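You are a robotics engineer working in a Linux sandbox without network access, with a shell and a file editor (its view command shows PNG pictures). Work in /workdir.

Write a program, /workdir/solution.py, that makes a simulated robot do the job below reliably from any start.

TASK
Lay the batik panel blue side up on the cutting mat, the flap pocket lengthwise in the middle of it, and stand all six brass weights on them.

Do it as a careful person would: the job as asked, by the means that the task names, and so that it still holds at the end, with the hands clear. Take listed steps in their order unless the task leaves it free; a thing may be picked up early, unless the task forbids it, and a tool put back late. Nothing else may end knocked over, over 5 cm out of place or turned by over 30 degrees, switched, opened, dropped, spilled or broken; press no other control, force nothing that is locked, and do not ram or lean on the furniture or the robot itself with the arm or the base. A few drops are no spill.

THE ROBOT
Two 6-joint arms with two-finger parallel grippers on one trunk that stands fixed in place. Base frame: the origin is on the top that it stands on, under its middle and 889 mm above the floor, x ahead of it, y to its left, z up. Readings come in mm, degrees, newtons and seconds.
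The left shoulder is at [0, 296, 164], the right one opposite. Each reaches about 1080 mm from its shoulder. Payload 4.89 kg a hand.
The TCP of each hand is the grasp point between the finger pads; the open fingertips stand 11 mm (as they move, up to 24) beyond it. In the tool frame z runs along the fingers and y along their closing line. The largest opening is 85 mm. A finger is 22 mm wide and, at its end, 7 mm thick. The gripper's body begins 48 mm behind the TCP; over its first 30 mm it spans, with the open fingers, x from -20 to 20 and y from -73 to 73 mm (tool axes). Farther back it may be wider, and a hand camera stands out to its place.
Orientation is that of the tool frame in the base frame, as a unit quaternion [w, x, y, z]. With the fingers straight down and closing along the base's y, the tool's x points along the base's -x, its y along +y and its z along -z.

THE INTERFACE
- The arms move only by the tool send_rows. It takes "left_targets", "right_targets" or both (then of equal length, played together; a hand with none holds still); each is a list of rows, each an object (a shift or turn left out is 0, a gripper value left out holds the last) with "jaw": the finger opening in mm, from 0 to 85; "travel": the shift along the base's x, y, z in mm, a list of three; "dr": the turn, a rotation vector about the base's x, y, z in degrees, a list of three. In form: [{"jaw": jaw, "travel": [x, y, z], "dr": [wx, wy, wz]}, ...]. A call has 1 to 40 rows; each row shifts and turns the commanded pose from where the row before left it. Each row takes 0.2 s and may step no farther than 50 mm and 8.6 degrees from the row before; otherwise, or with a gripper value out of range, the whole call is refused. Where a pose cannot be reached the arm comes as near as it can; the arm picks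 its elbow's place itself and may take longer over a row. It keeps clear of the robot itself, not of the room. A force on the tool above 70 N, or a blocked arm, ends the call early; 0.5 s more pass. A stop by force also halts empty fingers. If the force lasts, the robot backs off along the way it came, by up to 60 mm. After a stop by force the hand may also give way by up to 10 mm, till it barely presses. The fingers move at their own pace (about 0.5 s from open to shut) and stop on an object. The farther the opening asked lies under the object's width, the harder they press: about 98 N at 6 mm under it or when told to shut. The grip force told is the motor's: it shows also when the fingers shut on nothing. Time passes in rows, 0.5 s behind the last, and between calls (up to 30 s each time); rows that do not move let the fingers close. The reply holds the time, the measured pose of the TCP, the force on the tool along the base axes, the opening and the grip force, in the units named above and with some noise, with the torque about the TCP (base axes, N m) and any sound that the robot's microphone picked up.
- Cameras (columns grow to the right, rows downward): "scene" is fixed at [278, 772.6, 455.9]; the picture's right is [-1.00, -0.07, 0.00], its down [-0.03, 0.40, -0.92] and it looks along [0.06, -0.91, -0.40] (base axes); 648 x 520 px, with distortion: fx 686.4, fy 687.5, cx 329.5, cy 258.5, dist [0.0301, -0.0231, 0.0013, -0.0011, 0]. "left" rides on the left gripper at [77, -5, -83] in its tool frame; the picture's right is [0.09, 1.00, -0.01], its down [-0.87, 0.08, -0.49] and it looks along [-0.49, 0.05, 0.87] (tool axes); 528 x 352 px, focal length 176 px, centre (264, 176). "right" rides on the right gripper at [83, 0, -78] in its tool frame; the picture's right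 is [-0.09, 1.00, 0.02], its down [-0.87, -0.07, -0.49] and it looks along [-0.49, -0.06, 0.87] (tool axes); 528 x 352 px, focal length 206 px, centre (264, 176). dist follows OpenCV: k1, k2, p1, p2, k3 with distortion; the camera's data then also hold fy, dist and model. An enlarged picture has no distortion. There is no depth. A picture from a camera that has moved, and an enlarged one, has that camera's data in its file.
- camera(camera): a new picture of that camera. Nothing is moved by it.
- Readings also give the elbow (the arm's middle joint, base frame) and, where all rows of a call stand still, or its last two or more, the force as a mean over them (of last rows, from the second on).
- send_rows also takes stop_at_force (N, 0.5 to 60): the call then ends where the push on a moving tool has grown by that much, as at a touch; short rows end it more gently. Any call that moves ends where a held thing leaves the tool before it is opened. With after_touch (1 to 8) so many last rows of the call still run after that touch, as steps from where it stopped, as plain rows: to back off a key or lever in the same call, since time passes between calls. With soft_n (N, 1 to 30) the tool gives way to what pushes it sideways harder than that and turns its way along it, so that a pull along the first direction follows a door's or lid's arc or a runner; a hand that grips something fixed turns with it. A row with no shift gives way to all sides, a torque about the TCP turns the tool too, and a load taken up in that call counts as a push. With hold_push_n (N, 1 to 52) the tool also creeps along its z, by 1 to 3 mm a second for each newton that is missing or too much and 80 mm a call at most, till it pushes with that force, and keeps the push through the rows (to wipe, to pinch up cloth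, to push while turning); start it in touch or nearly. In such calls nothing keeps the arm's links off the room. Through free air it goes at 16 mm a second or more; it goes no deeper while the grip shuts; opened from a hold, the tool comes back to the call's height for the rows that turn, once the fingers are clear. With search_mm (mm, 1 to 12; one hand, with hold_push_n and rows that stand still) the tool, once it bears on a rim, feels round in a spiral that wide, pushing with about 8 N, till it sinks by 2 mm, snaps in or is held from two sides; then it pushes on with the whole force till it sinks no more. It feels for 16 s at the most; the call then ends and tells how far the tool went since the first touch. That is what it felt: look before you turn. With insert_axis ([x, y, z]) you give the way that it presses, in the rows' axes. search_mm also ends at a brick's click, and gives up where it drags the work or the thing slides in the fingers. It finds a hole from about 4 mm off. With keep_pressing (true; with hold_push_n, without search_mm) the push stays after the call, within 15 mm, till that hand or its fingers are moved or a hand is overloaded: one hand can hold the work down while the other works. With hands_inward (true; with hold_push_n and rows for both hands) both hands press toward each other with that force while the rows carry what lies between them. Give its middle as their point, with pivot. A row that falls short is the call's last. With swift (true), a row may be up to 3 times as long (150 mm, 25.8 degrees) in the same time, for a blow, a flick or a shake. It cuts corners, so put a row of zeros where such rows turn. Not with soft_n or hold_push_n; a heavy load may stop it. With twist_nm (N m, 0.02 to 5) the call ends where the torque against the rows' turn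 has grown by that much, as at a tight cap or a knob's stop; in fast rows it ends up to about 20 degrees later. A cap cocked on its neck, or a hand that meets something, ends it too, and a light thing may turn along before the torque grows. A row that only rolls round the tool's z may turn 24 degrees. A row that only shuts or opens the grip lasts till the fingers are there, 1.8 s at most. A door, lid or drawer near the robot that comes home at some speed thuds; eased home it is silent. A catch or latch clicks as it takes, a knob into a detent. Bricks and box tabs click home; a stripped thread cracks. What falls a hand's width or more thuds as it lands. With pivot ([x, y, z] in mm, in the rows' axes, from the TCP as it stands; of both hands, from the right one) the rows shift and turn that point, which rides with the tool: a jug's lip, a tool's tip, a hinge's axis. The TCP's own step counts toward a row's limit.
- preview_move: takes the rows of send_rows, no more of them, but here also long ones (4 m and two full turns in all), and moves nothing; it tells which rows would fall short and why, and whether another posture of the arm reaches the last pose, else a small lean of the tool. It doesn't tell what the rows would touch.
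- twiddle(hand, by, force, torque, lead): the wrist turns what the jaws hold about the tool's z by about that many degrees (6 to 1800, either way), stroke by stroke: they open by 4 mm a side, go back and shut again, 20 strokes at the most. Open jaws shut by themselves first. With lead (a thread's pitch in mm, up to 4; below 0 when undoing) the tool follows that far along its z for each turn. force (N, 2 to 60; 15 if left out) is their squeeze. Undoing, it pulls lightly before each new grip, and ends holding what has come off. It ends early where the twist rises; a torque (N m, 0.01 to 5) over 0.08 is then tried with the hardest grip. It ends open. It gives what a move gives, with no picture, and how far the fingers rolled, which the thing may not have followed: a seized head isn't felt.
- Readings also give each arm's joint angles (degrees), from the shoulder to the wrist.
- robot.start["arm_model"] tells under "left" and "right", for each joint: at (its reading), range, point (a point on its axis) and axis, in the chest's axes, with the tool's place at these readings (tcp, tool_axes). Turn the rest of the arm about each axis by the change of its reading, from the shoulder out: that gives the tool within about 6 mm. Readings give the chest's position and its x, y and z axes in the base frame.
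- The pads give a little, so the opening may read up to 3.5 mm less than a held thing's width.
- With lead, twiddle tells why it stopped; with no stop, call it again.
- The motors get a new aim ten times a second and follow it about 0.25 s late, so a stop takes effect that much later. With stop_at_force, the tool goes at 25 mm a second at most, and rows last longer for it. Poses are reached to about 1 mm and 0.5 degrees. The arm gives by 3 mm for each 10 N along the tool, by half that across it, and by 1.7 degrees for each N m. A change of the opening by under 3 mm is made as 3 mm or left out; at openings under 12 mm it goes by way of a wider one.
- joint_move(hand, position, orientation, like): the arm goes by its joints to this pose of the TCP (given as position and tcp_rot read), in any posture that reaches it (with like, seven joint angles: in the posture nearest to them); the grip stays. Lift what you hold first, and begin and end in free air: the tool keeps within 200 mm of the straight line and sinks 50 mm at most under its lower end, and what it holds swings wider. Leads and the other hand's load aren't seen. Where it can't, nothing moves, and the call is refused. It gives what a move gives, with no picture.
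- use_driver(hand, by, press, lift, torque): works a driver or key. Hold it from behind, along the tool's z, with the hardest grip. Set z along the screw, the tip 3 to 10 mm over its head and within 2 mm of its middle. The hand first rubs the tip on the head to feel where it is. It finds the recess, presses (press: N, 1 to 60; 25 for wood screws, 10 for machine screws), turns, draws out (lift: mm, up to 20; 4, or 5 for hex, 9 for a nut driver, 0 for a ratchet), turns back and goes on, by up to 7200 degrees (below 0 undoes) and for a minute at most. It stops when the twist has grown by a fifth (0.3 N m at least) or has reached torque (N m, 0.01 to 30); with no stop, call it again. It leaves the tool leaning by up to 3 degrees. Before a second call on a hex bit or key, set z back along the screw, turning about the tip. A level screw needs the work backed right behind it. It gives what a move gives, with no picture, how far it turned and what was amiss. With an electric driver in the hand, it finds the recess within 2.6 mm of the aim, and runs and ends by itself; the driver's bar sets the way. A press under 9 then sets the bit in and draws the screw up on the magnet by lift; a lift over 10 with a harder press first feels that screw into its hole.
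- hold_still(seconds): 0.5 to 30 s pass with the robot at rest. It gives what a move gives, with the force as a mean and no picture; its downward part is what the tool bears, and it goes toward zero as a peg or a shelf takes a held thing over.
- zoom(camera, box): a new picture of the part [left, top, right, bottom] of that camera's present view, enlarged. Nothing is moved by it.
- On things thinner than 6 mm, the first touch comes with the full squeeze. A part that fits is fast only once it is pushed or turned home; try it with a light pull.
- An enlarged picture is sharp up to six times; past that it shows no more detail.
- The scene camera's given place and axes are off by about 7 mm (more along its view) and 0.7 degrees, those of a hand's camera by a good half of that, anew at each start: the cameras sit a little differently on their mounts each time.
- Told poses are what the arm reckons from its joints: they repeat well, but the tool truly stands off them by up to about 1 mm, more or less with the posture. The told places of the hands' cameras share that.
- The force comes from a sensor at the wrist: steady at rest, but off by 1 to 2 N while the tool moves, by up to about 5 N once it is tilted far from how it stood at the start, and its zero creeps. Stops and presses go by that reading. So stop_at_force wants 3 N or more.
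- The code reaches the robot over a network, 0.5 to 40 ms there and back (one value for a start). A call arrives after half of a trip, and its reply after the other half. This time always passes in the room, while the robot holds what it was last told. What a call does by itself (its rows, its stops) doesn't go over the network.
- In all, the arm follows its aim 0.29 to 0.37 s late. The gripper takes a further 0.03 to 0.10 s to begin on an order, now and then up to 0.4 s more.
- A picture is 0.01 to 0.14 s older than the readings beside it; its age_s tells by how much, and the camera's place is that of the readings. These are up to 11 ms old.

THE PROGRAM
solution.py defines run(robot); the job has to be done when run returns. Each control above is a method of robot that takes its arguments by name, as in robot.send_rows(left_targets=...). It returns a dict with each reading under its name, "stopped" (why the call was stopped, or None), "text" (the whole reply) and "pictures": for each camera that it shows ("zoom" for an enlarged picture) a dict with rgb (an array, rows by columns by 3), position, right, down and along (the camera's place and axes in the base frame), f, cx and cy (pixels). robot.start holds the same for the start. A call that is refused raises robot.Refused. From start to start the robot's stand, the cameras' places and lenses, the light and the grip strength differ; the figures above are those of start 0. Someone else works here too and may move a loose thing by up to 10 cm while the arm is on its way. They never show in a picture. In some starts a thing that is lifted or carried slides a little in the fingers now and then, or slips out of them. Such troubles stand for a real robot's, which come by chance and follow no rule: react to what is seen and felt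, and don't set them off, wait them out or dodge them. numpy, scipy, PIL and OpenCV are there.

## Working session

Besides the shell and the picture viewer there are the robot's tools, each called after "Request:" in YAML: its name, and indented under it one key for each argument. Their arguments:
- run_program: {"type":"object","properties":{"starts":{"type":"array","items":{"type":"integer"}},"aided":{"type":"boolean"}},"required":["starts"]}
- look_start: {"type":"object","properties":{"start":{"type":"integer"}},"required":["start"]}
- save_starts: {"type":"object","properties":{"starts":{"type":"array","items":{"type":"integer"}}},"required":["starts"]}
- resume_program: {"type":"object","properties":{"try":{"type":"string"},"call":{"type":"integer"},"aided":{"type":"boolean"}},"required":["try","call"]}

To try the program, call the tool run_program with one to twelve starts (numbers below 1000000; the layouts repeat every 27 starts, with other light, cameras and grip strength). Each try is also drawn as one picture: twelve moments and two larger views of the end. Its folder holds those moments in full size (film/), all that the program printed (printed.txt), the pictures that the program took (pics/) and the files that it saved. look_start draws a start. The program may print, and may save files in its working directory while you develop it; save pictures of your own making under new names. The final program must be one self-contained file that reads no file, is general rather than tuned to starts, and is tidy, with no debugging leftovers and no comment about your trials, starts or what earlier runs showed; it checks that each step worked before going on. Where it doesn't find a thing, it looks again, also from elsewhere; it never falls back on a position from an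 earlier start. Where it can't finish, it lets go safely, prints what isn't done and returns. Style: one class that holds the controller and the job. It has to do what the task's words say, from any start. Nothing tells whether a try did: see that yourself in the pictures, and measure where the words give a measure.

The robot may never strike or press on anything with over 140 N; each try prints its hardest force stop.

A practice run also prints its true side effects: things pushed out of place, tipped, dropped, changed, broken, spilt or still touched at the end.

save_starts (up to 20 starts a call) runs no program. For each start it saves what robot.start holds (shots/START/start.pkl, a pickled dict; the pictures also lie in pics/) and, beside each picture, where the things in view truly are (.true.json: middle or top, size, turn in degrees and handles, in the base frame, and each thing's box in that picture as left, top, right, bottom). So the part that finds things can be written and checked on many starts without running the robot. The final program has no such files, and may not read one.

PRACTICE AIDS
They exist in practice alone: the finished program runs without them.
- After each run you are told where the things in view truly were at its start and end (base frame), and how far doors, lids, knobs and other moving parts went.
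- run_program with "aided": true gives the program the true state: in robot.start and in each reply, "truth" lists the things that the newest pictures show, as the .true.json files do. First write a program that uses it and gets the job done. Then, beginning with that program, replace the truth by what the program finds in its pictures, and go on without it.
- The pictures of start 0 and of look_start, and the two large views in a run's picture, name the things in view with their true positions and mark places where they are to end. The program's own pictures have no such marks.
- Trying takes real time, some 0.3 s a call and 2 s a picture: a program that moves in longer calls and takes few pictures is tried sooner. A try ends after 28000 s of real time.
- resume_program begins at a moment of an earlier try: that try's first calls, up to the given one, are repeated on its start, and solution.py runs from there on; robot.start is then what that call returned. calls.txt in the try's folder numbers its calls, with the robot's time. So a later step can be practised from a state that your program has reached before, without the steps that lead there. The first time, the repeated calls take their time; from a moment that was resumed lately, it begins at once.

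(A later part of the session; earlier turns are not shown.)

Request:
run_program:
  starts: [0,3]
  aided: true

```text
start 0: the program ran to its end; ended at 3 s after 5 calls; force stops 0; side effects: none; picture: runs/003_start0/film.png
truly, at the start (base frame, mm): batik panel middle [478.0, 231.0, -8.0], its own corners [[323.0, 376.0, -8.0], [297.0, 106.0, -8.0], [640.0, 90.0, -8.0], [661.0, 352.0, -8.0]], 100% lying open; flap pocket middle [429.0, 240.0, -4.0], its own corners [[332.0, 412.0, -8.0], [234.0, 271.0, -8.0], [487.0, 79.0, -6.0], [600.0, 242.0, -4.0]], 100% lying open; brass pattern weight middle [244.0, -324.0, 9.0], turned -25.0 degrees; brass pattern weight middle [297.0, -326.0, 9.0], turned -91.0 degrees; brass pattern weight middle [350.0, -327.0, 9.0], turned -91.0 degrees; brass pattern weight middle [403.0, -328.0, 9.0], turned -91.0 degrees; brass pattern weight middle [456.0, -330.0, 9.0], turned -91.0 degrees; brass pattern weight middle [509.0, -331.0, 9.0], turned -91.0 degrees; green cutting mat middle [429.0, -107.0, -7.0], turned -91.0 degrees; small spray bottle middle [339.0, -518.0, 103.0], turned -131.0 degrees; wooden weight tray middle [376.0, -328.0, -4.0], turned -91.0 degrees
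truly, at the end (base frame, mm): batik panel middle [478.0, 231.0, -8.0], its own corners [[323.0, 376.0, -8.0], [297.0, 106.0, -8.0], [640.0, 90.0, -8.0], [661.0, 352.0, -8.0]], 100% lying open; flap pocket middle [429.0, 240.0, -4.0], its own corners [[332.0, 412.0, -8.0], [234.0, 271.0, -8.0], [487.0, 79.0, -6.0], [600.0, 242.0, -4.0]], 100% lying open; brass pattern weight middle [244.0, -324.0, 9.0], turned -25.0 degrees; brass pattern weight middle [297.0, -326.0, 9.0], turned -91.0 degrees; brass pattern weight middle [350.0, -327.0, 9.0], turned -91.0 degrees; brass pattern weight middle [403.0, -328.0, 9.0], turned -91.0 degrees; brass pattern weight middle [456.0, -330.0, 9.0], turned -91.0 degrees; brass pattern weight middle [509.0, -331.0, 9.0], turned -91.0 degrees; green cutting mat middle [429.0, -107.0, -7.0], turned -91.0 degrees
real 1.8 t: 2.5
left_position: [438.9, 299.7, 450.3]
left_tcp_rot: [-0.103, -0.001, 0.995, -0.002]
left_ft_force: [-0.3, -0.5, 0.3]
left_torque: [0.06, -0.07, -0.03]
left_finger_gap: 85.1
left_finger_force: 0.1
left_joint angles: [-1.9, -6.3, 0.0, 78.3, 60.2, 90.2, -1.8]
left_elbow: [13.9, 410.9, 586.1]
right_position: [399.0, -200.1, 450.5]
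right_tcp_rot: [-0.102, 0.0, 0.995, -0.004]
right_ft_force: [-0.5, 0.2, 0.0]
right_torque: [-0.01, -0.07, 0.0]
right_finger_gap: 85.1
right_finger_force: 0.0
right_joint angles: [12.2, -6.0, 0.0, 78.1, 60.5, 87.9, 12.0]
right_elbow: [15.0, -423.0, 586.7]
left joints allow a turn about the tool's z of: [170.0, -170.0]
right joints allow a turn about the tool's z of: [160.0, -180.0]
chest position: [0.1, -0.2, 164.0]
chest axes: [[1.0, 0.0001, 0.0], [-0.0001, 1.0, 0.0], [0.0, 0.0, 1.0]] []
real 0.7936229705810547 taken
real 0.31836700439453125 taken
real 0.7520151138305664 taken
real 0.4079093933105469 1.76 times; it has an f, cx and cy of its own
{'position': array([381.6, 293.7, 545.7]), 'right': array([-0.0917,  0.9955,  0.0252]), 'down': array([0.9512, 0.0801, 0.298 ]), 'along': array([ 0.2946,  0.0513, -0.9543]), 'f': 309.5, 'cx': 253.4, 'cy': 309.8, 'age_s': 0.042, 'rgb': (352, 528, 3)}

start 3: the program ran to its end; ended at 3 s after 5 calls; force stops 0; side effects: none; picture: runs/003_start3/film.png
truly, at the start (base frame, mm): batik panel middle [430.0, 236.0, -1.0], its own corners [[274.0, 380.0, -1.0], [251.0, 109.0, -1.0], [594.0, 96.0, -1.0], [613.0, 358.0, -1.0]], 100% lying open; flap pocket middle [381.0, 244.0, 2.0], its own corners [[282.0, 416.0, -1.0], [186.0, 274.0, -1.0], [440.0, 84.0, 1.0], [552.0, 248.0, 2.0]], 100% lying open; brass pattern weight middle [200.0, -322.0, 16.0], turned 119.0 degrees; brass pattern weight middle [253.0, -322.0, 16.0], turned -91.0 degrees; brass pattern weight middle [306.0, -323.0, 16.0], turned -91.0 degrees; brass pattern weight middle [359.0, -324.0, 16.0], turned -91.0 degrees; brass pattern weight middle [412.0, -325.0, 16.0], turned -91.0 degrees; brass pattern weight middle [465.0,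 -326.0, 16.0], turned -91.0 degrees; green cutting mat middle [377.0, -104.0, -1.0], turned -91.0 degrees; small spray bottle middle [248.0, -496.0, 110.0], turned -117.0 degrees; wooden weight tray middle [333.0, -324.0, 2.0], turned -91.0 degrees
truly, at the end (base frame, mm): batik panel middle [430.0, 236.0, -1.0], its own corners [[274.0, 380.0, -1.0], [251.0, 109.0, -1.0], [594.0, 96.0, -1.0], [613.0, 358.0, -1.0]], 100% lying open; flap pocket middle [381.0, 244.0, 2.0], its own corners [[282.0, 416.0, -1.0], [186.0, 274.0, -1.0], [440.0, 84.0, 1.0], [552.0, 248.0, 2.0]], 100% lying open; brass pattern weight middle [200.0, -322.0, 16.0], turned 119.0 degrees; brass pattern weight middle [253.0, -322.0, 16.0], turned -91.0 degrees; brass pattern weight middle [306.0, -323.0, 16.0], turned -91.0 degrees; brass pattern weight middle [359.0, -324.0, 16.0], turned -91.0 degrees; brass pattern weight middle [412.0, -325.0, 16.0], turned -91.0 degrees; brass pattern weight middle [465.0, -326.0, 16.0], turned -91.0 degrees; green cutting mat middle [377.0, -104.0, -1.0], turned -91.0 degrees
real 2.0 t: 2.6
left_position: [439.7, 300.6, 450.4]
left_tcp_rot: [-0.104, -0.001, 0.995, -0.001]
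left_ft_force: [-0.8, -0.4, 0.4]
left_torque: [0.07, -0.12, 0.0]
left_finger_gap: 85.2
left_finger_force: 0.0
left_joint angles: [-2.0, -6.1, 0.0, 78.1, 60.1, 90.3, -1.9]
left_elbow: [15.2, 411.1, 587.1]
right_position: [400.0, -199.1, 450.2]
right_tcp_rot: [-0.104, -0.001, 0.995, -0.003]
right_ft_force: [-0.6, -0.1, -0.3]
right_torque: [0.04, -0.08, 0.01]
right_finger_gap: 85.2
right_finger_force: 0.1
right_joint angles: [12.3, -5.8, 0.0, 77.9, 60.4, 87.8, 12.0]
right_elbow: [16.9, -422.1, 587.1]
left joints allow a turn about the tool's z of: [170.0, -170.0]
right joints allow a turn about the tool's z of: [160.0, -180.0]
chest position: [0.1, -0.1, 164.3]
chest axes: [[1.0, 0.0002, 0.0], [-0.0002, 1.0, 0.0], [0.0, 0.0, 1.0]] []
real 0.49984025955200195 taken
real 0.3124504089355469 taken
real 0.799457311630249 taken
real 0.34389185905456543 1.76 times; it has an f, cx and cy of its own
{'position': array([377.4, 305.6, 542.6]), 'right': array([-0.0424,  0.9987,  0.0289]), 'down': array([0.9522, 0.0316, 0.304 ]), 'along': array([ 0.3026,  0.0403, -0.9522]), 'f': 341.4, 'cx': 253.4, 'cy': 309.8, 'age_s': 0.029, 'rgb': (352, 528, 3)}
```

```bash
cd /workdir; ls -R runs/003_start0 | head -40; cat runs/003_start0/calls.txt; python3 -c "
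import pickle,numpy as np
from PIL import Image
rows=[]
for s in (0,3):
    P=pickle.load(open(f'runs/003_start{s}/P.pkl','rb'))
    rows.append(np.hstack([P[1]['pictures']['right']['rgb'],P[0]['pictures']['left']['rgb'],P[3]['pictures']['zoom']['rgb']]))
    print(list(P[0]), [ (t['name'],t.get('centre'),t.get('size')) for t in P[0]['truth']])
Image.fromarray(np.vstack(rows)).save('m0.png')
"
```

```text
runs/003_start0:
P.pkl
calls.txt
film
film.png
pics
printed.txt
solution.py

runs/003_start0/film:
00_0s.png
01_0s.png
02_0s.png
03_2s.png
04_2s.png
05_2s.png
06_2s.png
07_2s.png
08_2s.png
09_3s.png
10_3s.png
11_3s.png

runs/003_start0/pics:
000_left.json
000_left.png
000_right.json
000_right.png
000_scene.json
000_scene.png
002_left.json
002_left.png
003_right.json
003_right.png
004_scene.json
004_scene.png
005_zoom.json
005_zoom.png
1 2.5 s send_rows
2 2.5 s camera
3 2.5 s camera
4 2.5 s camera
5 2.5 s zoom
['stopped', 'text', 'taken', 'truth', 'pictures'] [('batik panel', [478.0, 231.0, -8.0], None), ('flap pocket', [429.0, 240.0, -4.0], None), ('brass pattern weight', [244.0, -324.0, 9.0], [40.0, 40.0, 29.0]), ('brass pattern weight', [297.0, -326.0, 9.0], [40.0, 40.0, 29.0]), ('brass pattern weight', [350.0, -327.0, 9.0], [40.0, 40.0, 29.0]), ('brass pattern weight', [403.0, -328.0, 9.0], [40.0, 40.0, 29.0]), ('brass pattern weight', [456.0, -330.0, 9.0], [40.0, 40.0, 29.0]), ('brass pattern weight', [509.0, -331.0, 9.0], [40.0, 40.0, 29.0]), ('green cutting mat', [429.0, -107.0, -7.0], [310.0, 410.0, 4.0])]
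['stopped', 'text', 'taken', 'truth', 'pictures'] [('batik panel', [430.0, 236.0, -1.0], None), ('flap pocket', [381.0, 244.0, 2.0], None), ('brass pattern weight', [200.0, -322.0, 16.0], [40.0, 40.0, 29.0]), ('brass pattern weight', [253.0, -322.0, 16.0], [40.0, 40.0, 29.0]), ('brass pattern weight', [306.0, -323.0, 16.0], [40.0, 40.0, 29.0]), ('brass pattern weight', [359.0, -324.0, 16.0], [40.0, 40.0, 29.0]), ('brass pattern weight', [412.0, -325.0, 16.0], [40.0, 40.0, 29.0]), ('brass pattern weight', [465.0, -326.0, 16.0], [40.0, 40.0, 29.0]), ('green cutting mat', [377.0, -104.0, -1.0], [310.0, 410.0, 4.0])]
```

View /workdir/m0.png

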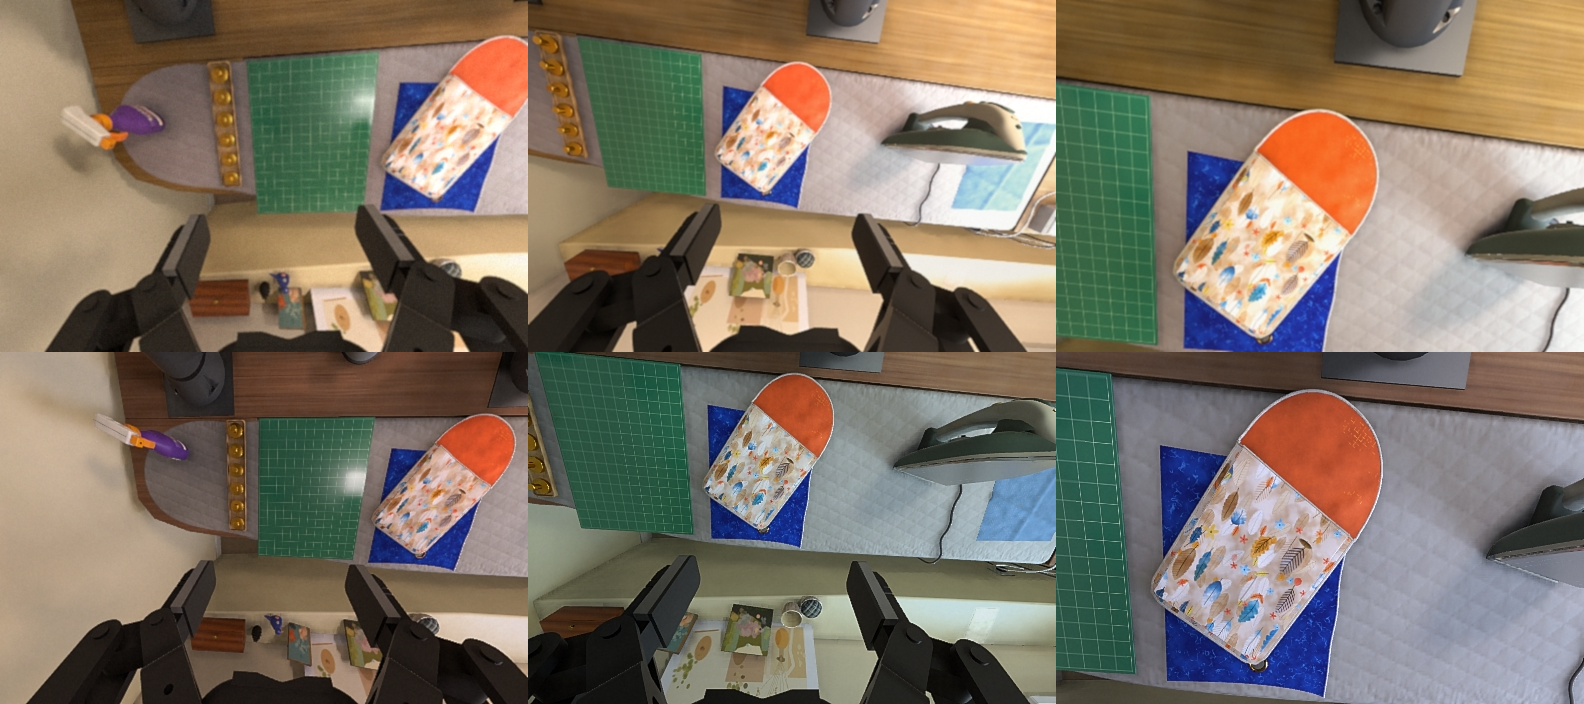

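```bash
cd /workdir; cat > util.py <<'E'
import numpy as np, cv2, json, pickle
from PIL import Image
def load(path):
    d=json.load(open(path.replace('.png','.json'))); d={k:(np.array(v) if isinstance(v,list) else v) for k,v in d.items()}
    d['rgb']=np.array(Image.open(path).convert('RGB')); return d
def project(p,X):
    d=np.asarray(X,float)-p['position']; z=d@p['along']; x=d@p['right']/z; y=d@p['down']/z
    if 'dist' in p:
        k1,k2,p1,p2,k3=p['dist']; r=x*x+y*y; g=1+k1*r+k2*r*r+k3*r**3
        x,y=x*g+2*p1*x*y+p2*(r+2*x*x), y*g+p1*(r+2*y*y)+2*p2*x*y
    return np.stack([p['cx']+p['f']*x,p['cy']+p.get('fy',p['f'])*y],-1)
def ortho(p,x0,x1,y0,y1,z,res=1.0):
    xs,ys=np.meshgrid(np.arange(x0,x1,res),np.arange(y0,y1,res),indexing='ij')
    uv=project(p,np.stack([xs,ys,np.full_like(xs,z,dtype=float)],-1)).astype(np.float32)-0.5
    return cv2.remap(p['rgb'],uv[...,0],uv[...,1],cv2.INTER_CUBIC)
E
python3 -c "
from util import *
p=load('runs/003_start3/pics/005_zoom.png')
o=ortho(p,100,680,-50,750,0,0.625)
f=lambda q:(int((q[1]+50)*1.6),int((q[0]-100)*1.6))
for q in [[274, 380], [251, 109], [594, 96], [613, 358],[430,236]]: cv2.circle(o,f(q),4,(0,255,255),-1)
for q in [[282, 416], [186, 274], [440, 84], [552, 248],[381,244]]: cv2.circle(o,f(q),4,(255,0,255),-1)
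for x in range(100,700,100): cv2.putText(o,str(x),f((x,-50)),0,0.5,(255,255,0)); cv2.line(o,f((x,-50)),f((x,750)),(255,255,0))
for y in range(0,800,100): cv2.putText(o,str(y),f((115,y)),0,0.5,(255,255,0)); cv2.line(o,f((100,y)),f((680,y)),(255,255,0))
Image.fromarray(o).save('m0.png')
"
```

```text
(no output)
```

View /workdir/m0.png

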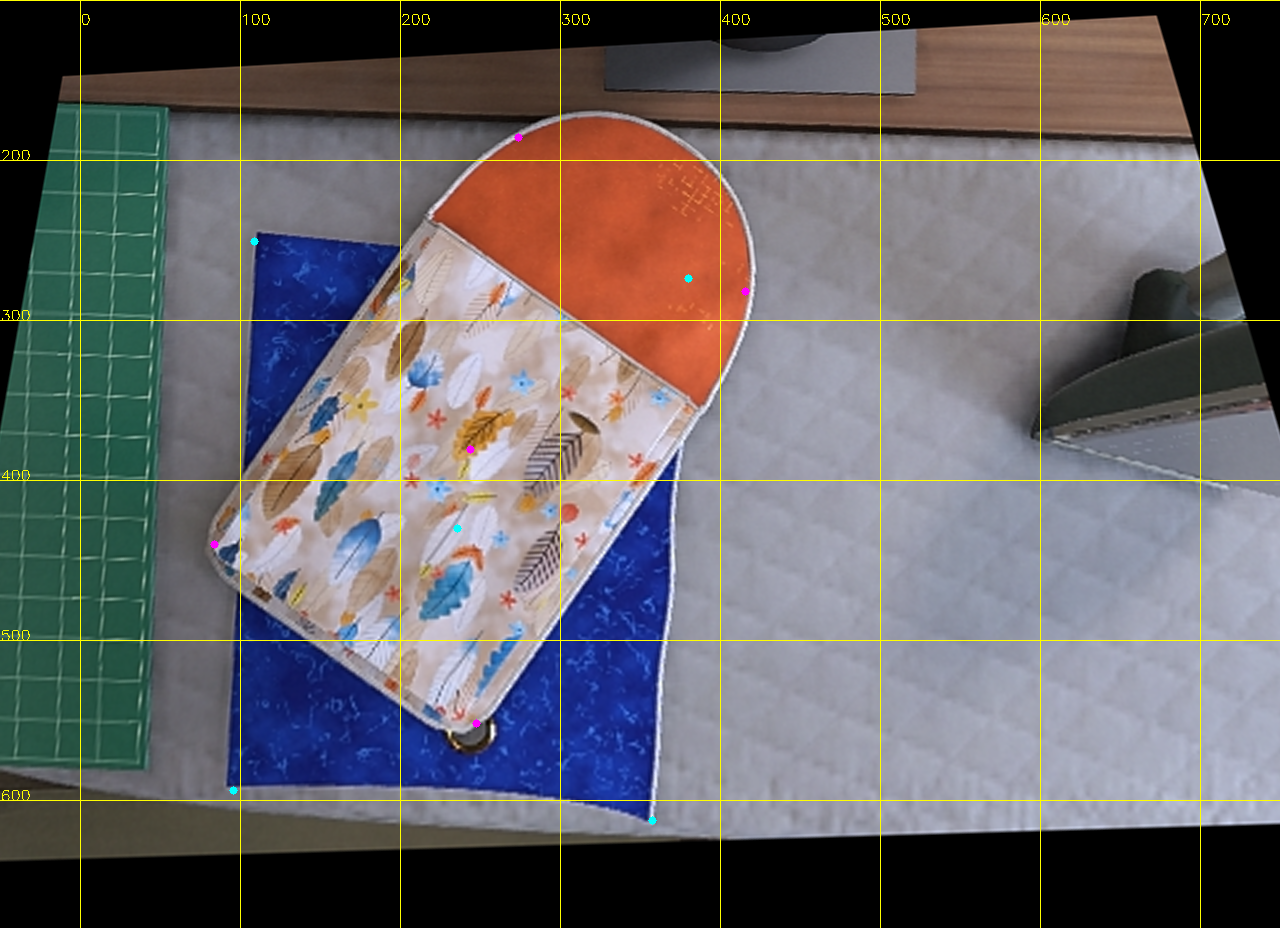

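```bash
cd /workdir; cat > base.py <<'E'
import numpy as np, pickle, time
from scipy.spatial.transform import Rotation as Rot
DOWN = Rot.from_matrix(np.diag([-1.0, 1.0, -1.0]))
H=('left','right')
def ori(yaw=0.0, pitch=0.0):
    return Rot.from_euler('z', yaw, degrees=True) * Rot.from_euler('y', pitch, degrees=True) * DOWN
def unit(v): return np.asarray(v,float)/np.linalg.norm(v)
def at(p,z): return np.array([p[0],p[1],z],float)
def project(p,X):
    d=np.asarray(X,float)-p['position']; z=d@p['along']; x=d@p['right']/z; y=d@p['down']/z
    return np.stack([p['cx']+p['f']*x,p['cy']+p.get('fy',p['f'])*y],-1)
class J:
    def __init__(s, robot):
        s.r = robot; s.last = robot.start
        if 'left_position' not in s.last: s.last=robot.hold_still(seconds=0.5)
        r=robot.camera(camera='scene'); s.scene=r['pictures']['scene']; s.T={}; s.upd(r)
    def upd(s,r):
        W=[]
        for t in r.get('truth',[]):
            if 'brass' in t['name']: W.append(t)
            else: s.T[t['name'].split()[-1]]=t
        if W: s.W=W
    def pos(s,h): return np.array(s.last[h+'_position'], float)
    def rot(s,h): return Rot.from_quat(np.roll(s.last[h+'_tcp_rot'], -1))
    def send(s,a,**kw):
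        t=time.time(); s.last = s.r.send_rows(**{h+'_targets':v for h,v in a.items()}, **kw); L=s.last
        print(f"t{L['t']} real{time.time()-t:.0f}",*[f"{h[0]} {L[h+'_position']} F{L[h+'_ft_force']} gap {L[h+'_finger_gap']}/{L[h+'_finger_force']}" for h in a], L['stopped'] or '')
    def move(s, goals, step=45, rest=0, **kw):
        n = 1; d = {}
        for h,(p,R,j) in goals.items():
            dp = np.array(p, float)-s.pos(h); dr = np.zeros(3) if R is None else (R*s.rot(h).inv()).as_rotvec(degrees=True)
            n = max(n, int(np.ceil(np.linalg.norm(dp)/step)), int(np.ceil(np.linalg.norm(dr)/8))); d[h]=(dp,dr,j)
        a = {h:[dict(travel=(dp/n).tolist(), dr=(dr/n).tolist(), **({} if j is None else {'jaw':j})) for _ in range(n)]+[{'travel':[0,0,0]}]*rest for h,(dp,dr,j) in d.items()}
        for i in range(0,n+rest,40): s.send({h:v[i:i+40] for h,v in a.items()},**kw)
    def shot(s,c,r=300):
        uv=project(s.scene,c); k=r*s.scene['f']/np.linalg.norm(np.array(c)-s.scene['position'])
        b=[max(0,uv[0]-k),max(0,uv[1]-.8*k),min(648,uv[0]+k),min(520,uv[1]+.8*k)]
        q=s.r.zoom(camera='scene',box=[int(v) for v in b]); s.upd(q); s.show()
    def show(s):
        for n in ('panel','pocket'):
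            t=s.T[n]; print('    ',n,np.array(t['centre']).astype(int).tolist(),np.array(t['own_corners']).astype(int).tolist(),t['top_z'],t['lies_open'])
    def pinch(s,h,z,push=8):
        s.move({h:(at(s.pos(h),z+10),None,None)},step=4,stop_at_force=4)
        s.send({h:[{'travel':[0,0,0]}]*2+[{'jaw':0}]+[{'travel':[0,0,0]}]},hold_push_n=push)
E
cat > e1.py <<'E'
def run(robot):
    j = J(robot); j.show()
    C=np.array(j.T['panel']['own_corners'])[:,:2]; z=j.T['mat']['foot_top_z'][0]
    u=unit(C[2]-C[1]); v=np.array([-u[1],u[0]]); yaw=np.degrees(np.arctan2(u[1],u[0]))
    a=C[1]+40*u+18*v; b=C[2]-40*u+18*v
    j.move({'left':(at(a,z+150),ori(yaw-90),45),'right':(at(b,z+250),ori(yaw+90),45)})
    j.move({'left':(at(a,z+40),ori(yaw-90),45),'right':(at(b,z+40),ori(yaw+90),45)})
    j.pinch('left',z); j.pinch('right',z)
    print(j.last['text'])
    j.shot(at(b,z),120)
    j.move({'left':(at(a,z+55),None,None),'right':(at(b,z+55),None,None)},step=10)
    j.shot(at((a+b)/2,z))
    d=np.array(j.T['mat']['centre'][:2])-C.mean(0)
    for f in (.33,.66,1):
        j.move({'left':(at(a+d*f,z+55),None,None),'right':(at(b+d*f,z+55),None,None)},step=15)
        j.shot(at((a+b)/2+d*f+100*v,z))
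    j.move({'left':(at(a+d,z+31),None,None),'right':(at(b+d,z+31),None,None)},step=10)
    j.send({h:[{'jaw':45}] for h in H})
    j.move({'left':(at(a+d,z+150),None,None),'right':(at(b+d,z+150),None,None)},step=25)
    j.shot(at((a+b)/2+d*f+100*v,z))
E
cat base.py e1.py > solution.py
cat > mont.py <<'E'
import sys,glob,numpy as np
from PIL import Image, ImageDraw
def mont(fs,out='m0.png',cols=3,w=600):
    ims=[Image.open(f).convert('RGB') for f in fs]
    ims=[i.resize((w,int(i.height*w/i.width))) for i in ims]; h=max(i.height for i in ims)
    M=Image.new('RGB',(w*min(cols,len(ims)),h*((len(ims)+cols-1)//cols)))
    for k,(i,f) in enumerate(zip(ims,fs)):
        ImageDraw.Draw(i).text((3,3),f.replace('runs/','').replace('pics/',''),fill=(255,255,0)); M.paste(i,(k%cols*w,k//cols*h))
    M.save(out)
if __name__=='__main__':
    mont([f for p in sys.argv[3:] for f in sorted(glob.glob(p))],cols=int(sys.argv[1]),w=int(sys.argv[2]))
E
```

```text
(no output)
```

Request:
run_program:
  starts: [8]
  aided: true

```text
start 8: the program ran to its end; ended at 33 s after 20 calls; force stops 0; side effects: none; picture: runs/004_start8/film.png
truly, at the start (base frame, mm): batik panel middle [448.0, 243.0, 0.0], its own corners [[297.0, 392.0, 0.0], [264.0, 123.0, 0.0], [607.0, 97.0, 0.0], [635.0, 359.0, 0.0]], 100% lying open; flap pocket middle [399.0, 253.0, 4.0], its own corners [[306.0, 428.0, 0.0], [205.0, 289.0, 0.0], [453.0, 91.0, 2.0], [570.0, 251.0, 3.0]], 100% lying open; brass pattern weight middle [199.0, -306.0, 17.0], turned -109.0 degrees; brass pattern weight middle [252.0, -309.0, 17.0], turned -93.0 degrees; brass pattern weight middle [305.0, -312.0, 17.0], turned -93.0 degrees; brass pattern weight middle [358.0, -314.0, 17.0], turned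 -93.0 degrees; brass pattern weight middle [411.0, -317.0, 17.0], turned -93.0 degrees; brass pattern weight middle [464.0, -320.0, 17.0], turned -93.0 degrees; green cutting mat middle [383.0, -84.0, 1.0], turned -93.0 degrees; small spray bottle middle [323.0, -522.0, 111.0], turned 40.0 degrees; wooden weight tray middle [331.0, -313.0, 4.0], turned -93.0 degrees
truly, at the end (base frame, mm): batik panel middle [378.0, -92.0, 4.0], its own corners [[233.0, 63.0, 4.0], [199.0, -205.0, 4.0], [520.0, -243.0, 7.0], [570.0, 15.0, 4.0]], 100% lying open; flap pocket middle [330.0, -79.0, 7.0], its own corners [[245.0, 99.0, 2.0], [138.0, -34.0, 0.0], [376.0, -244.0, 6.0], [501.0, -89.0, 7.0]], 100% lying open; brass pattern weight middle [199.0, -306.0, 17.0], turned -109.0 degrees; brass pattern weight middle [252.0, -309.0, 17.0], turned -93.0 degrees; brass pattern weight middle [305.0, -312.0, 17.0], turned -93.0 degrees; brass pattern weight middle [358.0, -314.0, 17.0], turned -93.0 degrees; brass pattern weight middle [411.0, -317.0, 17.0], turned -93.0 degrees; brass pattern weight middle [464.0, -320.0, 17.0], turned -93.0 degrees; green cutting mat middle [383.0, -84.0, 1.0], turned -93.0 degrees; wooden weight tray middle [331.0, -313.0, 4.0], turned -93.0 degrees; small spray bottle middle [323.0, -522.0, 111.0], turned 40.0 degrees
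right_tcp_rot: [0.002, -0.681, 0.732, 0.002]
right_ft_force: [-4.2, 1.6, 9.2]
right_mean force: [-3.24, 0.5, 8.11]
right_torque: [-0.01, 0.28, 0.0]
right_finger_gap: 6.4
right_finger_force: 5.8
right_joint angles: [36.3, 43.6, 0.0, 77.9, 121.6, 89.8, -49.6]
right_elbow: [292.1, -240.9, 472.0]
right joints allow a turn about the tool's z of: [220.0, -120.0]
chest position: [-0.0, -0.1, 164.0]
chest axes: [[1.0, 0.0, 0.0002], [0.0, 1.0, 0.0], [-0.0002, 0.0, 1.0]]
     panel [443, 237, 0] [[295, 389, 0], [279, 122, 0], [580, 91, 1], [633, 345, 0]] 12.0 1.0
     pocket [395, 248, 4] [[307, 426, 0], [201, 290, 0], [443, 84, 2], [565, 241, 4]] 11.0 1.0
t20.6 real10 l [306.6, 138.1, 53.3] F[9.0, -0.5, -1.0] gap 2.8/45.6 r [566.4, 117.9, 48.3] F[-8.5, 1.5, -0.3] gap 2.8/50.2 
     panel [445, 233, 9] [[299, 386, 0], [290, 121, 7], [576, 90, 16], [635, 340, 7]] 40.0 0.99
     pocket [397, 245, 10] [[310, 422, 0], [204, 288, 3], [444, 83, 30], [567, 236, 4]] 39.0 1.0
t22.8 real25 l [284.1, 30.0, 53.8] F[11.8, -1.3, -0.3] gap 2.8/45.8 r [545.5, 9.9, 53.7] F[-11.4, 2.1, -0.1] gap 2.8/49.7 
     panel [424, 125, 10] [[280, 279, 0], [267, 14, 8], [555, -18, 21], [616, 229, 1]] 40.0 0.99
     pocket [376, 137, 11] [[292, 315, 0], [184, 182, 2], [422, -25, 33], [547, 126, 5]] 43.0 1.0
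t25.1 real20 l [261.3, -78.0, 53.2] F[12.7, -0.6, -0.2] gap 2.8/46.1 r [523.5, -97.6, 54.0] F[-12.2, 1.6, 0.6] gap 2.8/49.9 
     panel [402, 17, 11] [[257, 171, 0], [245, -94, 7], [533, -126, 22], [593, 123, 2]] 40.0 0.99
     pocket [354, 30, 13] [[269, 207, 0], [161, 74, 3], [400, -133, 33], [524, 19, 8]] 43.0 1.0
t27.3 real19 l [237.9, -188.6, 53.9] F[14.2, -0.9, 0.0] gap 2.8/45.6 r [500.6, -208.2, 53.3] F[-13.6, 1.5, -0.5] gap 2.8/50.2 
     panel [379, -94, 12] [[233, 60, 4], [222, -205, 8], [510, -236, 21], [570, 12, 5]] 40.0 0.99
     pocket [330, -81, 13] [[245, 96, 3], [138, -37, 2], [377, -244, 32], [501, -92, 8]] 43.0 1.0
t28.5 real10 l [237.5, -189.2, 30.9] F[13.9, -1.9, 0.6] gap 2.8/45.9 r [500.3, -209.3, 30.4] F[-13.8, 1.7, 1.1] gap 2.8/49.5 
t31.0 real17 l [239.9, -189.3, 29.5] F[-0.3, -0.5, 0.4] gap 45.2/0.1 r [497.0, -209.1, 30.1] F[0.5, -0.1, 0.4] gap 45.2/0.1 
t32.6 real2 l [230.2, -188.4, 150.9] F[-0.3, -0.2, -0.2] gap 45.2/0.2 r [509.0, -209.2, 151.3] F[0.2, 0.5, 0.3] gap 45.2/0.0 
     panel [378, -92, 4] [[233, 63, 4], [199, -205, 4], [520, -243, 7], [570, 15, 4]] 18.0 1.0
     pocket [330, -79, 7] [[245, 99, 2], [138, -34, 0], [376, -244, 6], [501, -89, 7]] 15.0 1.0
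```

```bash
cd /workdir; head -12 runs/004_start8/printed.txt; python3 mont.py 3 560 'runs/004_start8/pics/*zoom.png'
```

```text
     panel [448, 243, 0] [[297, 392, 0], [264, 123, 0], [607, 97, 0], [635, 359, 0]] 0.0 1.0
     pocket [399, 253, 4] [[306, 428, 0], [205, 289, 0], [453, 91, 2], [570, 251, 3]] 11.0 1.0
t4.5 real3 l [304.9, 138.7, 148.4] F[0.4, -0.1, 0.3] gap 45.2/0.1 r [570.1, 117.2, 250.1] F[-0.2, -0.1, 0.4] gap 45.2/0.0 
t6.9 real2 l [304.7, 137.9, 39.2] F[-0.1, -0.2, 0.3] gap 45.2/0.1 r [567.9, 119.2, 39.0] F[0.9, 0.5, 0.0] gap 45.2/0.1 
t8.7 real4 l [305.1, 137.6, 23.0] F[-0.2, -0.3, 1.8] gap 45.2/0.3 stopped in row 6 (left hand): the force on the tool changed by as much as was asked; the commanded pose now lies on the row's line, as far along as the tool got
t11.3 real17 l [304.7, 137.6, 26.2] F[0.4, -0.4, 2.5] gap 2.8/45.5 
t13.2 real14 r [568.4, 119.3, 23.7] F[0.1, 0.1, 1.6] gap 45.2/0.1 stopped in row 7 (right hand): the force on the tool changed by as much as was asked; the commanded pose now lies on the row's line, as far along as the tool got
t19.4 real39 r [566.7, 119.9, 26.0] F[-4.2, 1.6, 9.2] gap 6.4/5.8 
t: 19.4
left_position: [306.3, 137.1, 25.4]
left_tcp_rot: [0.001, 0.733, 0.68, 0.002]
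left_ft_force: [2.9, -1.0, 2.1]
```

View /workdir/m0.png

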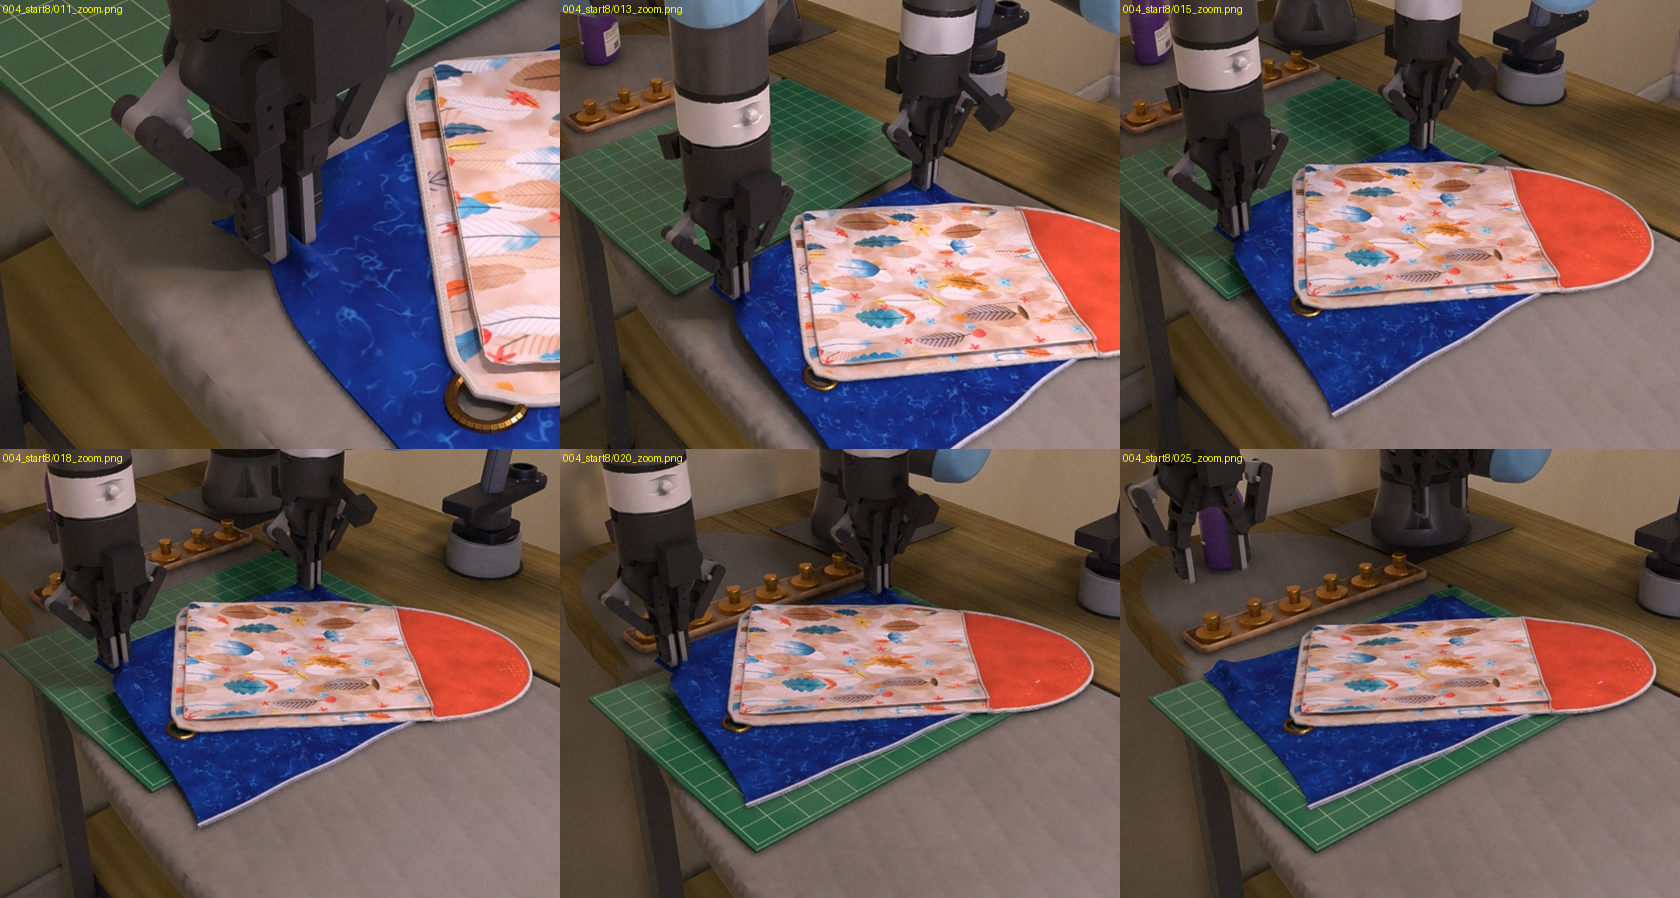

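```bash
cd /workdir; cat runs/004_start8/calls.txt | tail -3; cat > e2.py <<'E'
def run(robot):
    j = J(robot); j.show()
    C=np.array(j.T['pocket']['own_corners'])[:,:2]; z=j.T['mat']['foot_top_z'][1]
    P=np.array(j.T['panel']['own_corners'])[:,:2]
    bot=(C[2]+C[3])/2; u=unit(bot-(C[0]+C[1])/2); yaw=np.degrees(np.arctan2(u[1],u[0]))
    a=bot-285*u; b=bot-45*u
    j.move({'left':(at(a,z+150),ori(yaw-90),36),'right':(at(b,z+150),ori(yaw+90),36)})
    j.move({'left':(at(a,z+40),ori(yaw-90),36),'right':(at(b,z+45),ori(yaw+90),36)})
    j.pinch('right',z,6); j.shot(at(b,z),120); j.pinch('left',z,6)
    j.shot(at(a,z),120)
    def rel(dl,dr,n,turn=0): j.send({'left':[dict(travel=(np.array(dl)/n).tolist(),dr=[0,0,turn/n])]*n,'right':[dict(travel=(np.array(dr)/n).tolist(),dr=[0,0,turn/n])]*n})
    rel(at(4*u,30),at(-4*u,30),3)
    j.shot(at((a+b)/2,z))
    rel([0,0,50],[0,0,50],3)
    j.shot(at((a+b)/2,z))
    U=unit(P[2]+P[3]-P[0]-P[1]); turn=np.degrees(np.arctan2(U[1],U[0]))-yaw
    B=np.array(j.T['panel']['centre'][:2])+155*U
    rel(at(B-281*U-(a+4*u),0),at(B-49*U-(b-4*u),0),8,turn)
    j.shot(at((a+b)/2,z))
    rel(at(-4*U,-78),at(4*U,-78),6)
    j.shot(at((a+b)/2,z))
    j.send({h:[{'jaw':40}] for h in H})
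    rel([0,0,120],[0,0,120],4)
    j.shot(at((a+b)/2,z))
E
cat base.py e2.py > solution.py
```

```text
18 31.0 s send_rows
19 32.6 s send_rows
20 32.6 s zoom
```

Request:
resume_program:
  try: "runs/004_start8"
  call: 20
  aided: true

```text
start 8: the program ran to its end; ended at 58 s after 20 calls; force stops 0; side effects: none; picture: runs/005_start8/film.png
truly, at the start (base frame, mm): batik panel middle [448.0, 243.0, 0.0], its own corners [[297.0, 392.0, 0.0], [264.0, 123.0, 0.0], [607.0, 97.0, 0.0], [635.0, 359.0, 0.0]], 100% lying open; flap pocket middle [399.0, 253.0, 4.0], its own corners [[306.0, 428.0, 0.0], [205.0, 289.0, 0.0], [453.0, 91.0, 2.0], [570.0, 251.0, 3.0]], 100% lying open; brass pattern weight middle [199.0, -306.0, 17.0], turned -109.0 degrees; brass pattern weight middle [252.0, -309.0, 17.0], turned -93.0 degrees; brass pattern weight middle [305.0, -312.0, 17.0], turned -93.0 degrees; brass pattern weight middle [358.0, -314.0, 17.0], turned -93.0 degrees; brass pattern weight middle [411.0, -317.0, 17.0], turned -93.0 degrees; brass pattern weight middle [464.0, -320.0, 17.0], turned -93.0 degrees; green cutting mat middle [383.0, -84.0, 1.0], turned -93.0 degrees; small spray bottle middle [323.0, -522.0, 111.0], turned 40.0 degrees; wooden weight tray middle [331.0, -313.0, 4.0], turned -93.0 degrees
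truly, at the end (base frame, mm): batik panel middle [357.0, -83.0, 4.0], its own corners [[213.0, 73.0, 4.0], [176.0, -195.0, 4.0], [498.0, -236.0, 7.0], [549.0, 22.0, 4.0]], 100% lying open; flap pocket middle [309.0, -71.0, 7.0], its own corners [[226.0, 109.0, 2.0], [118.0, -24.0, 0.0], [354.0, -236.0, 6.0], [480.0, -82.0, 7.0]], 100% lying open; brass pattern weight middle [199.0, -306.0, 17.0], turned -109.0 degrees; brass pattern weight middle [252.0, -309.0, 17.0], turned -93.0 degrees; brass pattern weight middle [305.0, -312.0, 17.0], turned -93.0 degrees; brass pattern weight middle [358.0, -314.0, 17.0], turned -93.0 degrees; brass pattern weight middle [411.0, -317.0, 17.0], turned -93.0 degrees; brass pattern weight middle [464.0, -320.0, 17.0], turned -93.0 degrees; green cutting mat middle [383.0, -84.0, 1.0], turned -93.0 degrees; wooden weight tray middle [331.0, -313.0, 4.0], turned -93.0 degrees; small spray bottle middle [323.0, -522.0, 111.0], turned 40.0 degrees
ose now lies on the row's line, as far along as the tool got
t39.9 real22 r [404.1, -138.1, 31.3] F[0.1, -0.4, 4.7] gap 0.0/40.3 
     panel [378, -92, 4] [[234, 65, 4], [198, -203, 4], [519, -243, 7], [570, 15, 4]] 19.0 1.0
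     pocket [331, -79, 7] [[247, 100, 2], [139, -33, 0], [376, -244, 7], [501, -90, 7]] 18.0 1.0
t41.7 real16 l [216.9, 11.7, 29.3] F[-0.2, -0.3, 1.8] gap 36.4/0.5 stopped in row 6 (left hand): the force on the tool changed by as much as was asked; the commanded pose now lies on the row's line, as far along as the tool got
t47.9 real45 l [217.3, 11.7, 29.7] F[1.0, -1.4, 6.0] gap 0.0/25.8 
     panel [370, -85, 4] [[226, 71, 4], [190, -197, 4], [512, -237, 7], [562, 21, 4]] 18.0 1.0
     pocket [323, -73, 7] [[239, 106, 2], [131, -26, 0], [368, -237, 6], [494, -84, 7]] 15.0 1.0
t49.1 real6 l [219.3, 9.7, 57.1] F[0.3, -0.4, -0.2] gap 0.0/25.5 r [401.2, -135.9, 60.9] F[0.0, 0.5, -0.4] gap 0.0/40.4 
     panel [370, -85, 4] [[226, 71, 4], [190, -197, 4], [512, -237, 7], [562, 21, 4]] 18.0 1.0
     pocket [323, -73, 7] [[239, 106, 2], [131, -26, 0], [368, -237, 6], [494, -84, 8]] 16.0 1.0
t50.3 real1 l [219.6, 9.5, 107.4] F[0.0, -0.2, -0.6] gap 0.0/25.6 r [401.2, -135.8, 111.5] F[0.5, 0.7, -0.3] gap 0.0/40.1 
     panel [370, -85, 4] [[226, 71, 4], [190, -197, 4], [512, -237, 7], [562, 21, 4]] 18.0 1.0
     pocket [323, -73, 7] [[239, 106, 2], [131, -26, 0], [368, -237, 6], [494, -84, 8]] 16.0 1.0
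t52.6 real2 l [245.2, -69.5, 107.7] F[0.1, 0.4, 0.2] gap 0.0/25.7 r [474.8, -98.7, 111.1] F[-0.4, 0.2, 0.3] gap 0.0/40.0 
     panel [370, -85, 4] [[226, 71, 4], [190, -197, 4], [512, -237, 7], [562, 21, 4]] 18.0 1.0
     pocket [323, -73, 7] [[239, 106, 2], [131, -26, 0], [368, -237, 6], [494, -84, 8]] 16.0 1.0
t54.4 real5 l [240.8, -68.2, 31.1] F[-0.7, -0.1, 5.6] gap 0.0/25.7 r [479.9, -99.2, 33.4] F[0.0, 0.2, 2.1] gap 0.0/39.8 
     panel [370, -85, 4] [[226, 71, 4], [190, -197, 4], [512, -237, 7], [562, 21, 4]] 18.0 1.0
     pocket [323, -73, 7] [[239, 106, 2], [131, -26, 0], [368, -237, 6], [494, -84, 7]] 15.0 1.0
t56.3 real14 l [240.7, -68.2, 31.2] F[-0.1, 0.0, 0.4] gap 40.0/0.1 r [479.8, -99.3, 33.3] F[0.1, 0.3, 0.6] gap 40.0/0.0 
t57.7 real5 l [240.8, -68.0, 149.6] F[0.1, 0.0, -0.5] gap 40.0/0.0 r [478.8, -99.6, 153.5] F[0.3, 0.6, -0.6] gap 40.0/0.1 
     panel [357, -83, 4] [[213, 73, 4], [176, -195, 4], [498, -236, 7], [549, 22, 4]] 18.0 1.0
     pocket [309, -71, 7] [[226, 109, 2], [118, -24, 0], [354, -236, 6], [480, -82, 7]] 16.0 1.0
```

```bash
cd /workdir; head -7 runs/005_start8/printed.txt; ls runs/005_start8/pics/*zoom.png | tail -7 | tr '\n' ' '; python3 mont.py 3 560 $(ls runs/005_start8/pics/*zoom.png | tail -7 | sed -n '1p;2p;7p')
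```

```text
     panel [378, -92, 4] [[233, 63, 4], [199, -205, 4], [520, -243, 7], [570, 15, 4]] 18.0 1.0
     pocket [330, -79, 7] [[245, 99, 2], [138, -34, 0], [376, -244, 6], [501, -89, 7]] 15.0 1.0
t34.4 real1 l [216.2, 12.1, 152.7] F[-0.3, -0.1, -0.1] gap 36.0/0.1 r [403.4, -138.5, 152.7] F[0.6, -0.1, 0.6] gap 36.4/0.1 
t35.6 real1 l [216.5, 12.2, 42.8] F[0.2, -0.3, 0.5] gap 36.0/0.0 r [404.3, -138.2, 48.1] F[-0.4, 0.1, 0.4] gap 36.0/0.0 
t37.5 real8 r [404.0, -138.4, 30.9] F[-0.1, 0.3, 2.7] gap 36.4/0.2 stopped in row 7 (right hand): the force on the tool changed by as much as was asked; the commanded pose now lies on the row's line, as far along as the tool got
t39.9 real22 r [404.1, -138.1, 31.3] F[0.1, -0.4, 4.7] gap 0.0/40.3 
     panel [378, -92, 4] [[234, 65, 4], [198, -203, 4], [519, -243, 7], [570, 15, 4]] 19.0 1.0
runs/005_start8/pics/033_zoom.png runs/005_start8/pics/037_zoom.png runs/005_start8/pics/039_zoom.png runs/005_start8/pics/041_zoom.png runs/005_start8/pics/043_zoom.png runs/005_start8/pics/046_zoom.png runs/005_start8/pics/049_zoom.png 
```

View /workdir/m0.png

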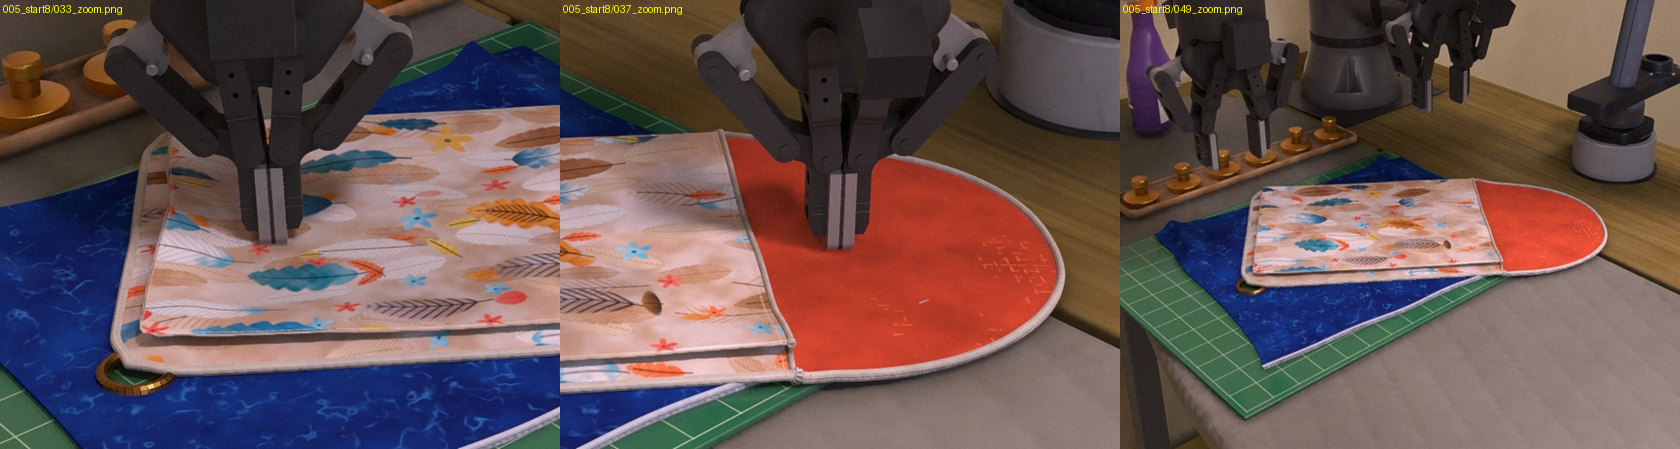

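```bash
cd /workdir; cat > e3.py <<'E'
def run(robot):
    j = J(robot); j.show()
    key=int(robot.start['pictures']['scene']['position'][0])
    # (distance from bottom, lateral, closing: 0 across / 90 along, jaw, push)
    s,l,cl,jaw,push={898:(300,0,0,65,14),953:(300,0,-90,65,14),999:(215,0,0,65,14),924:(150,0,0,80,20),744:(150,0,-90,80,20),825:(25,0,0,65,14)}[key]
    print('PARAM',s,l,cl,jaw,push)
    C=np.array(j.T['pocket']['own_corners'])[:,:2]; z=j.T['mat']['foot_top_z'][0]
    bot=(C[2]+C[3])/2; u=unit(bot-(C[0]+C[1])/2); v=np.array([-u[1],u[0]]); yaw=np.degrees(np.arctan2(u[1],u[0]))
    a=bot-s*u+l*v; h='left'
    j.move({h:(at(a,z+150),ori(yaw+cl),jaw)})
    j.move({h:(at(a,z+40),ori(yaw+cl),jaw)})
    j.pinch(h,z,push); j.shot(at(a,z),120)
    def rel(d,n): j.send({h:[dict(travel=(np.array(d)/n).tolist())]*n})
    rel([0,0,70],4); j.shot(at(a,z),250)
    rel([0,0,-68],4); j.send({h:[{'jaw':jaw}]}); rel([0,0,100],3); j.shot(at(a,z),250)
E
cat base.py e3.py > solution.py
```

```text
(no output)
```

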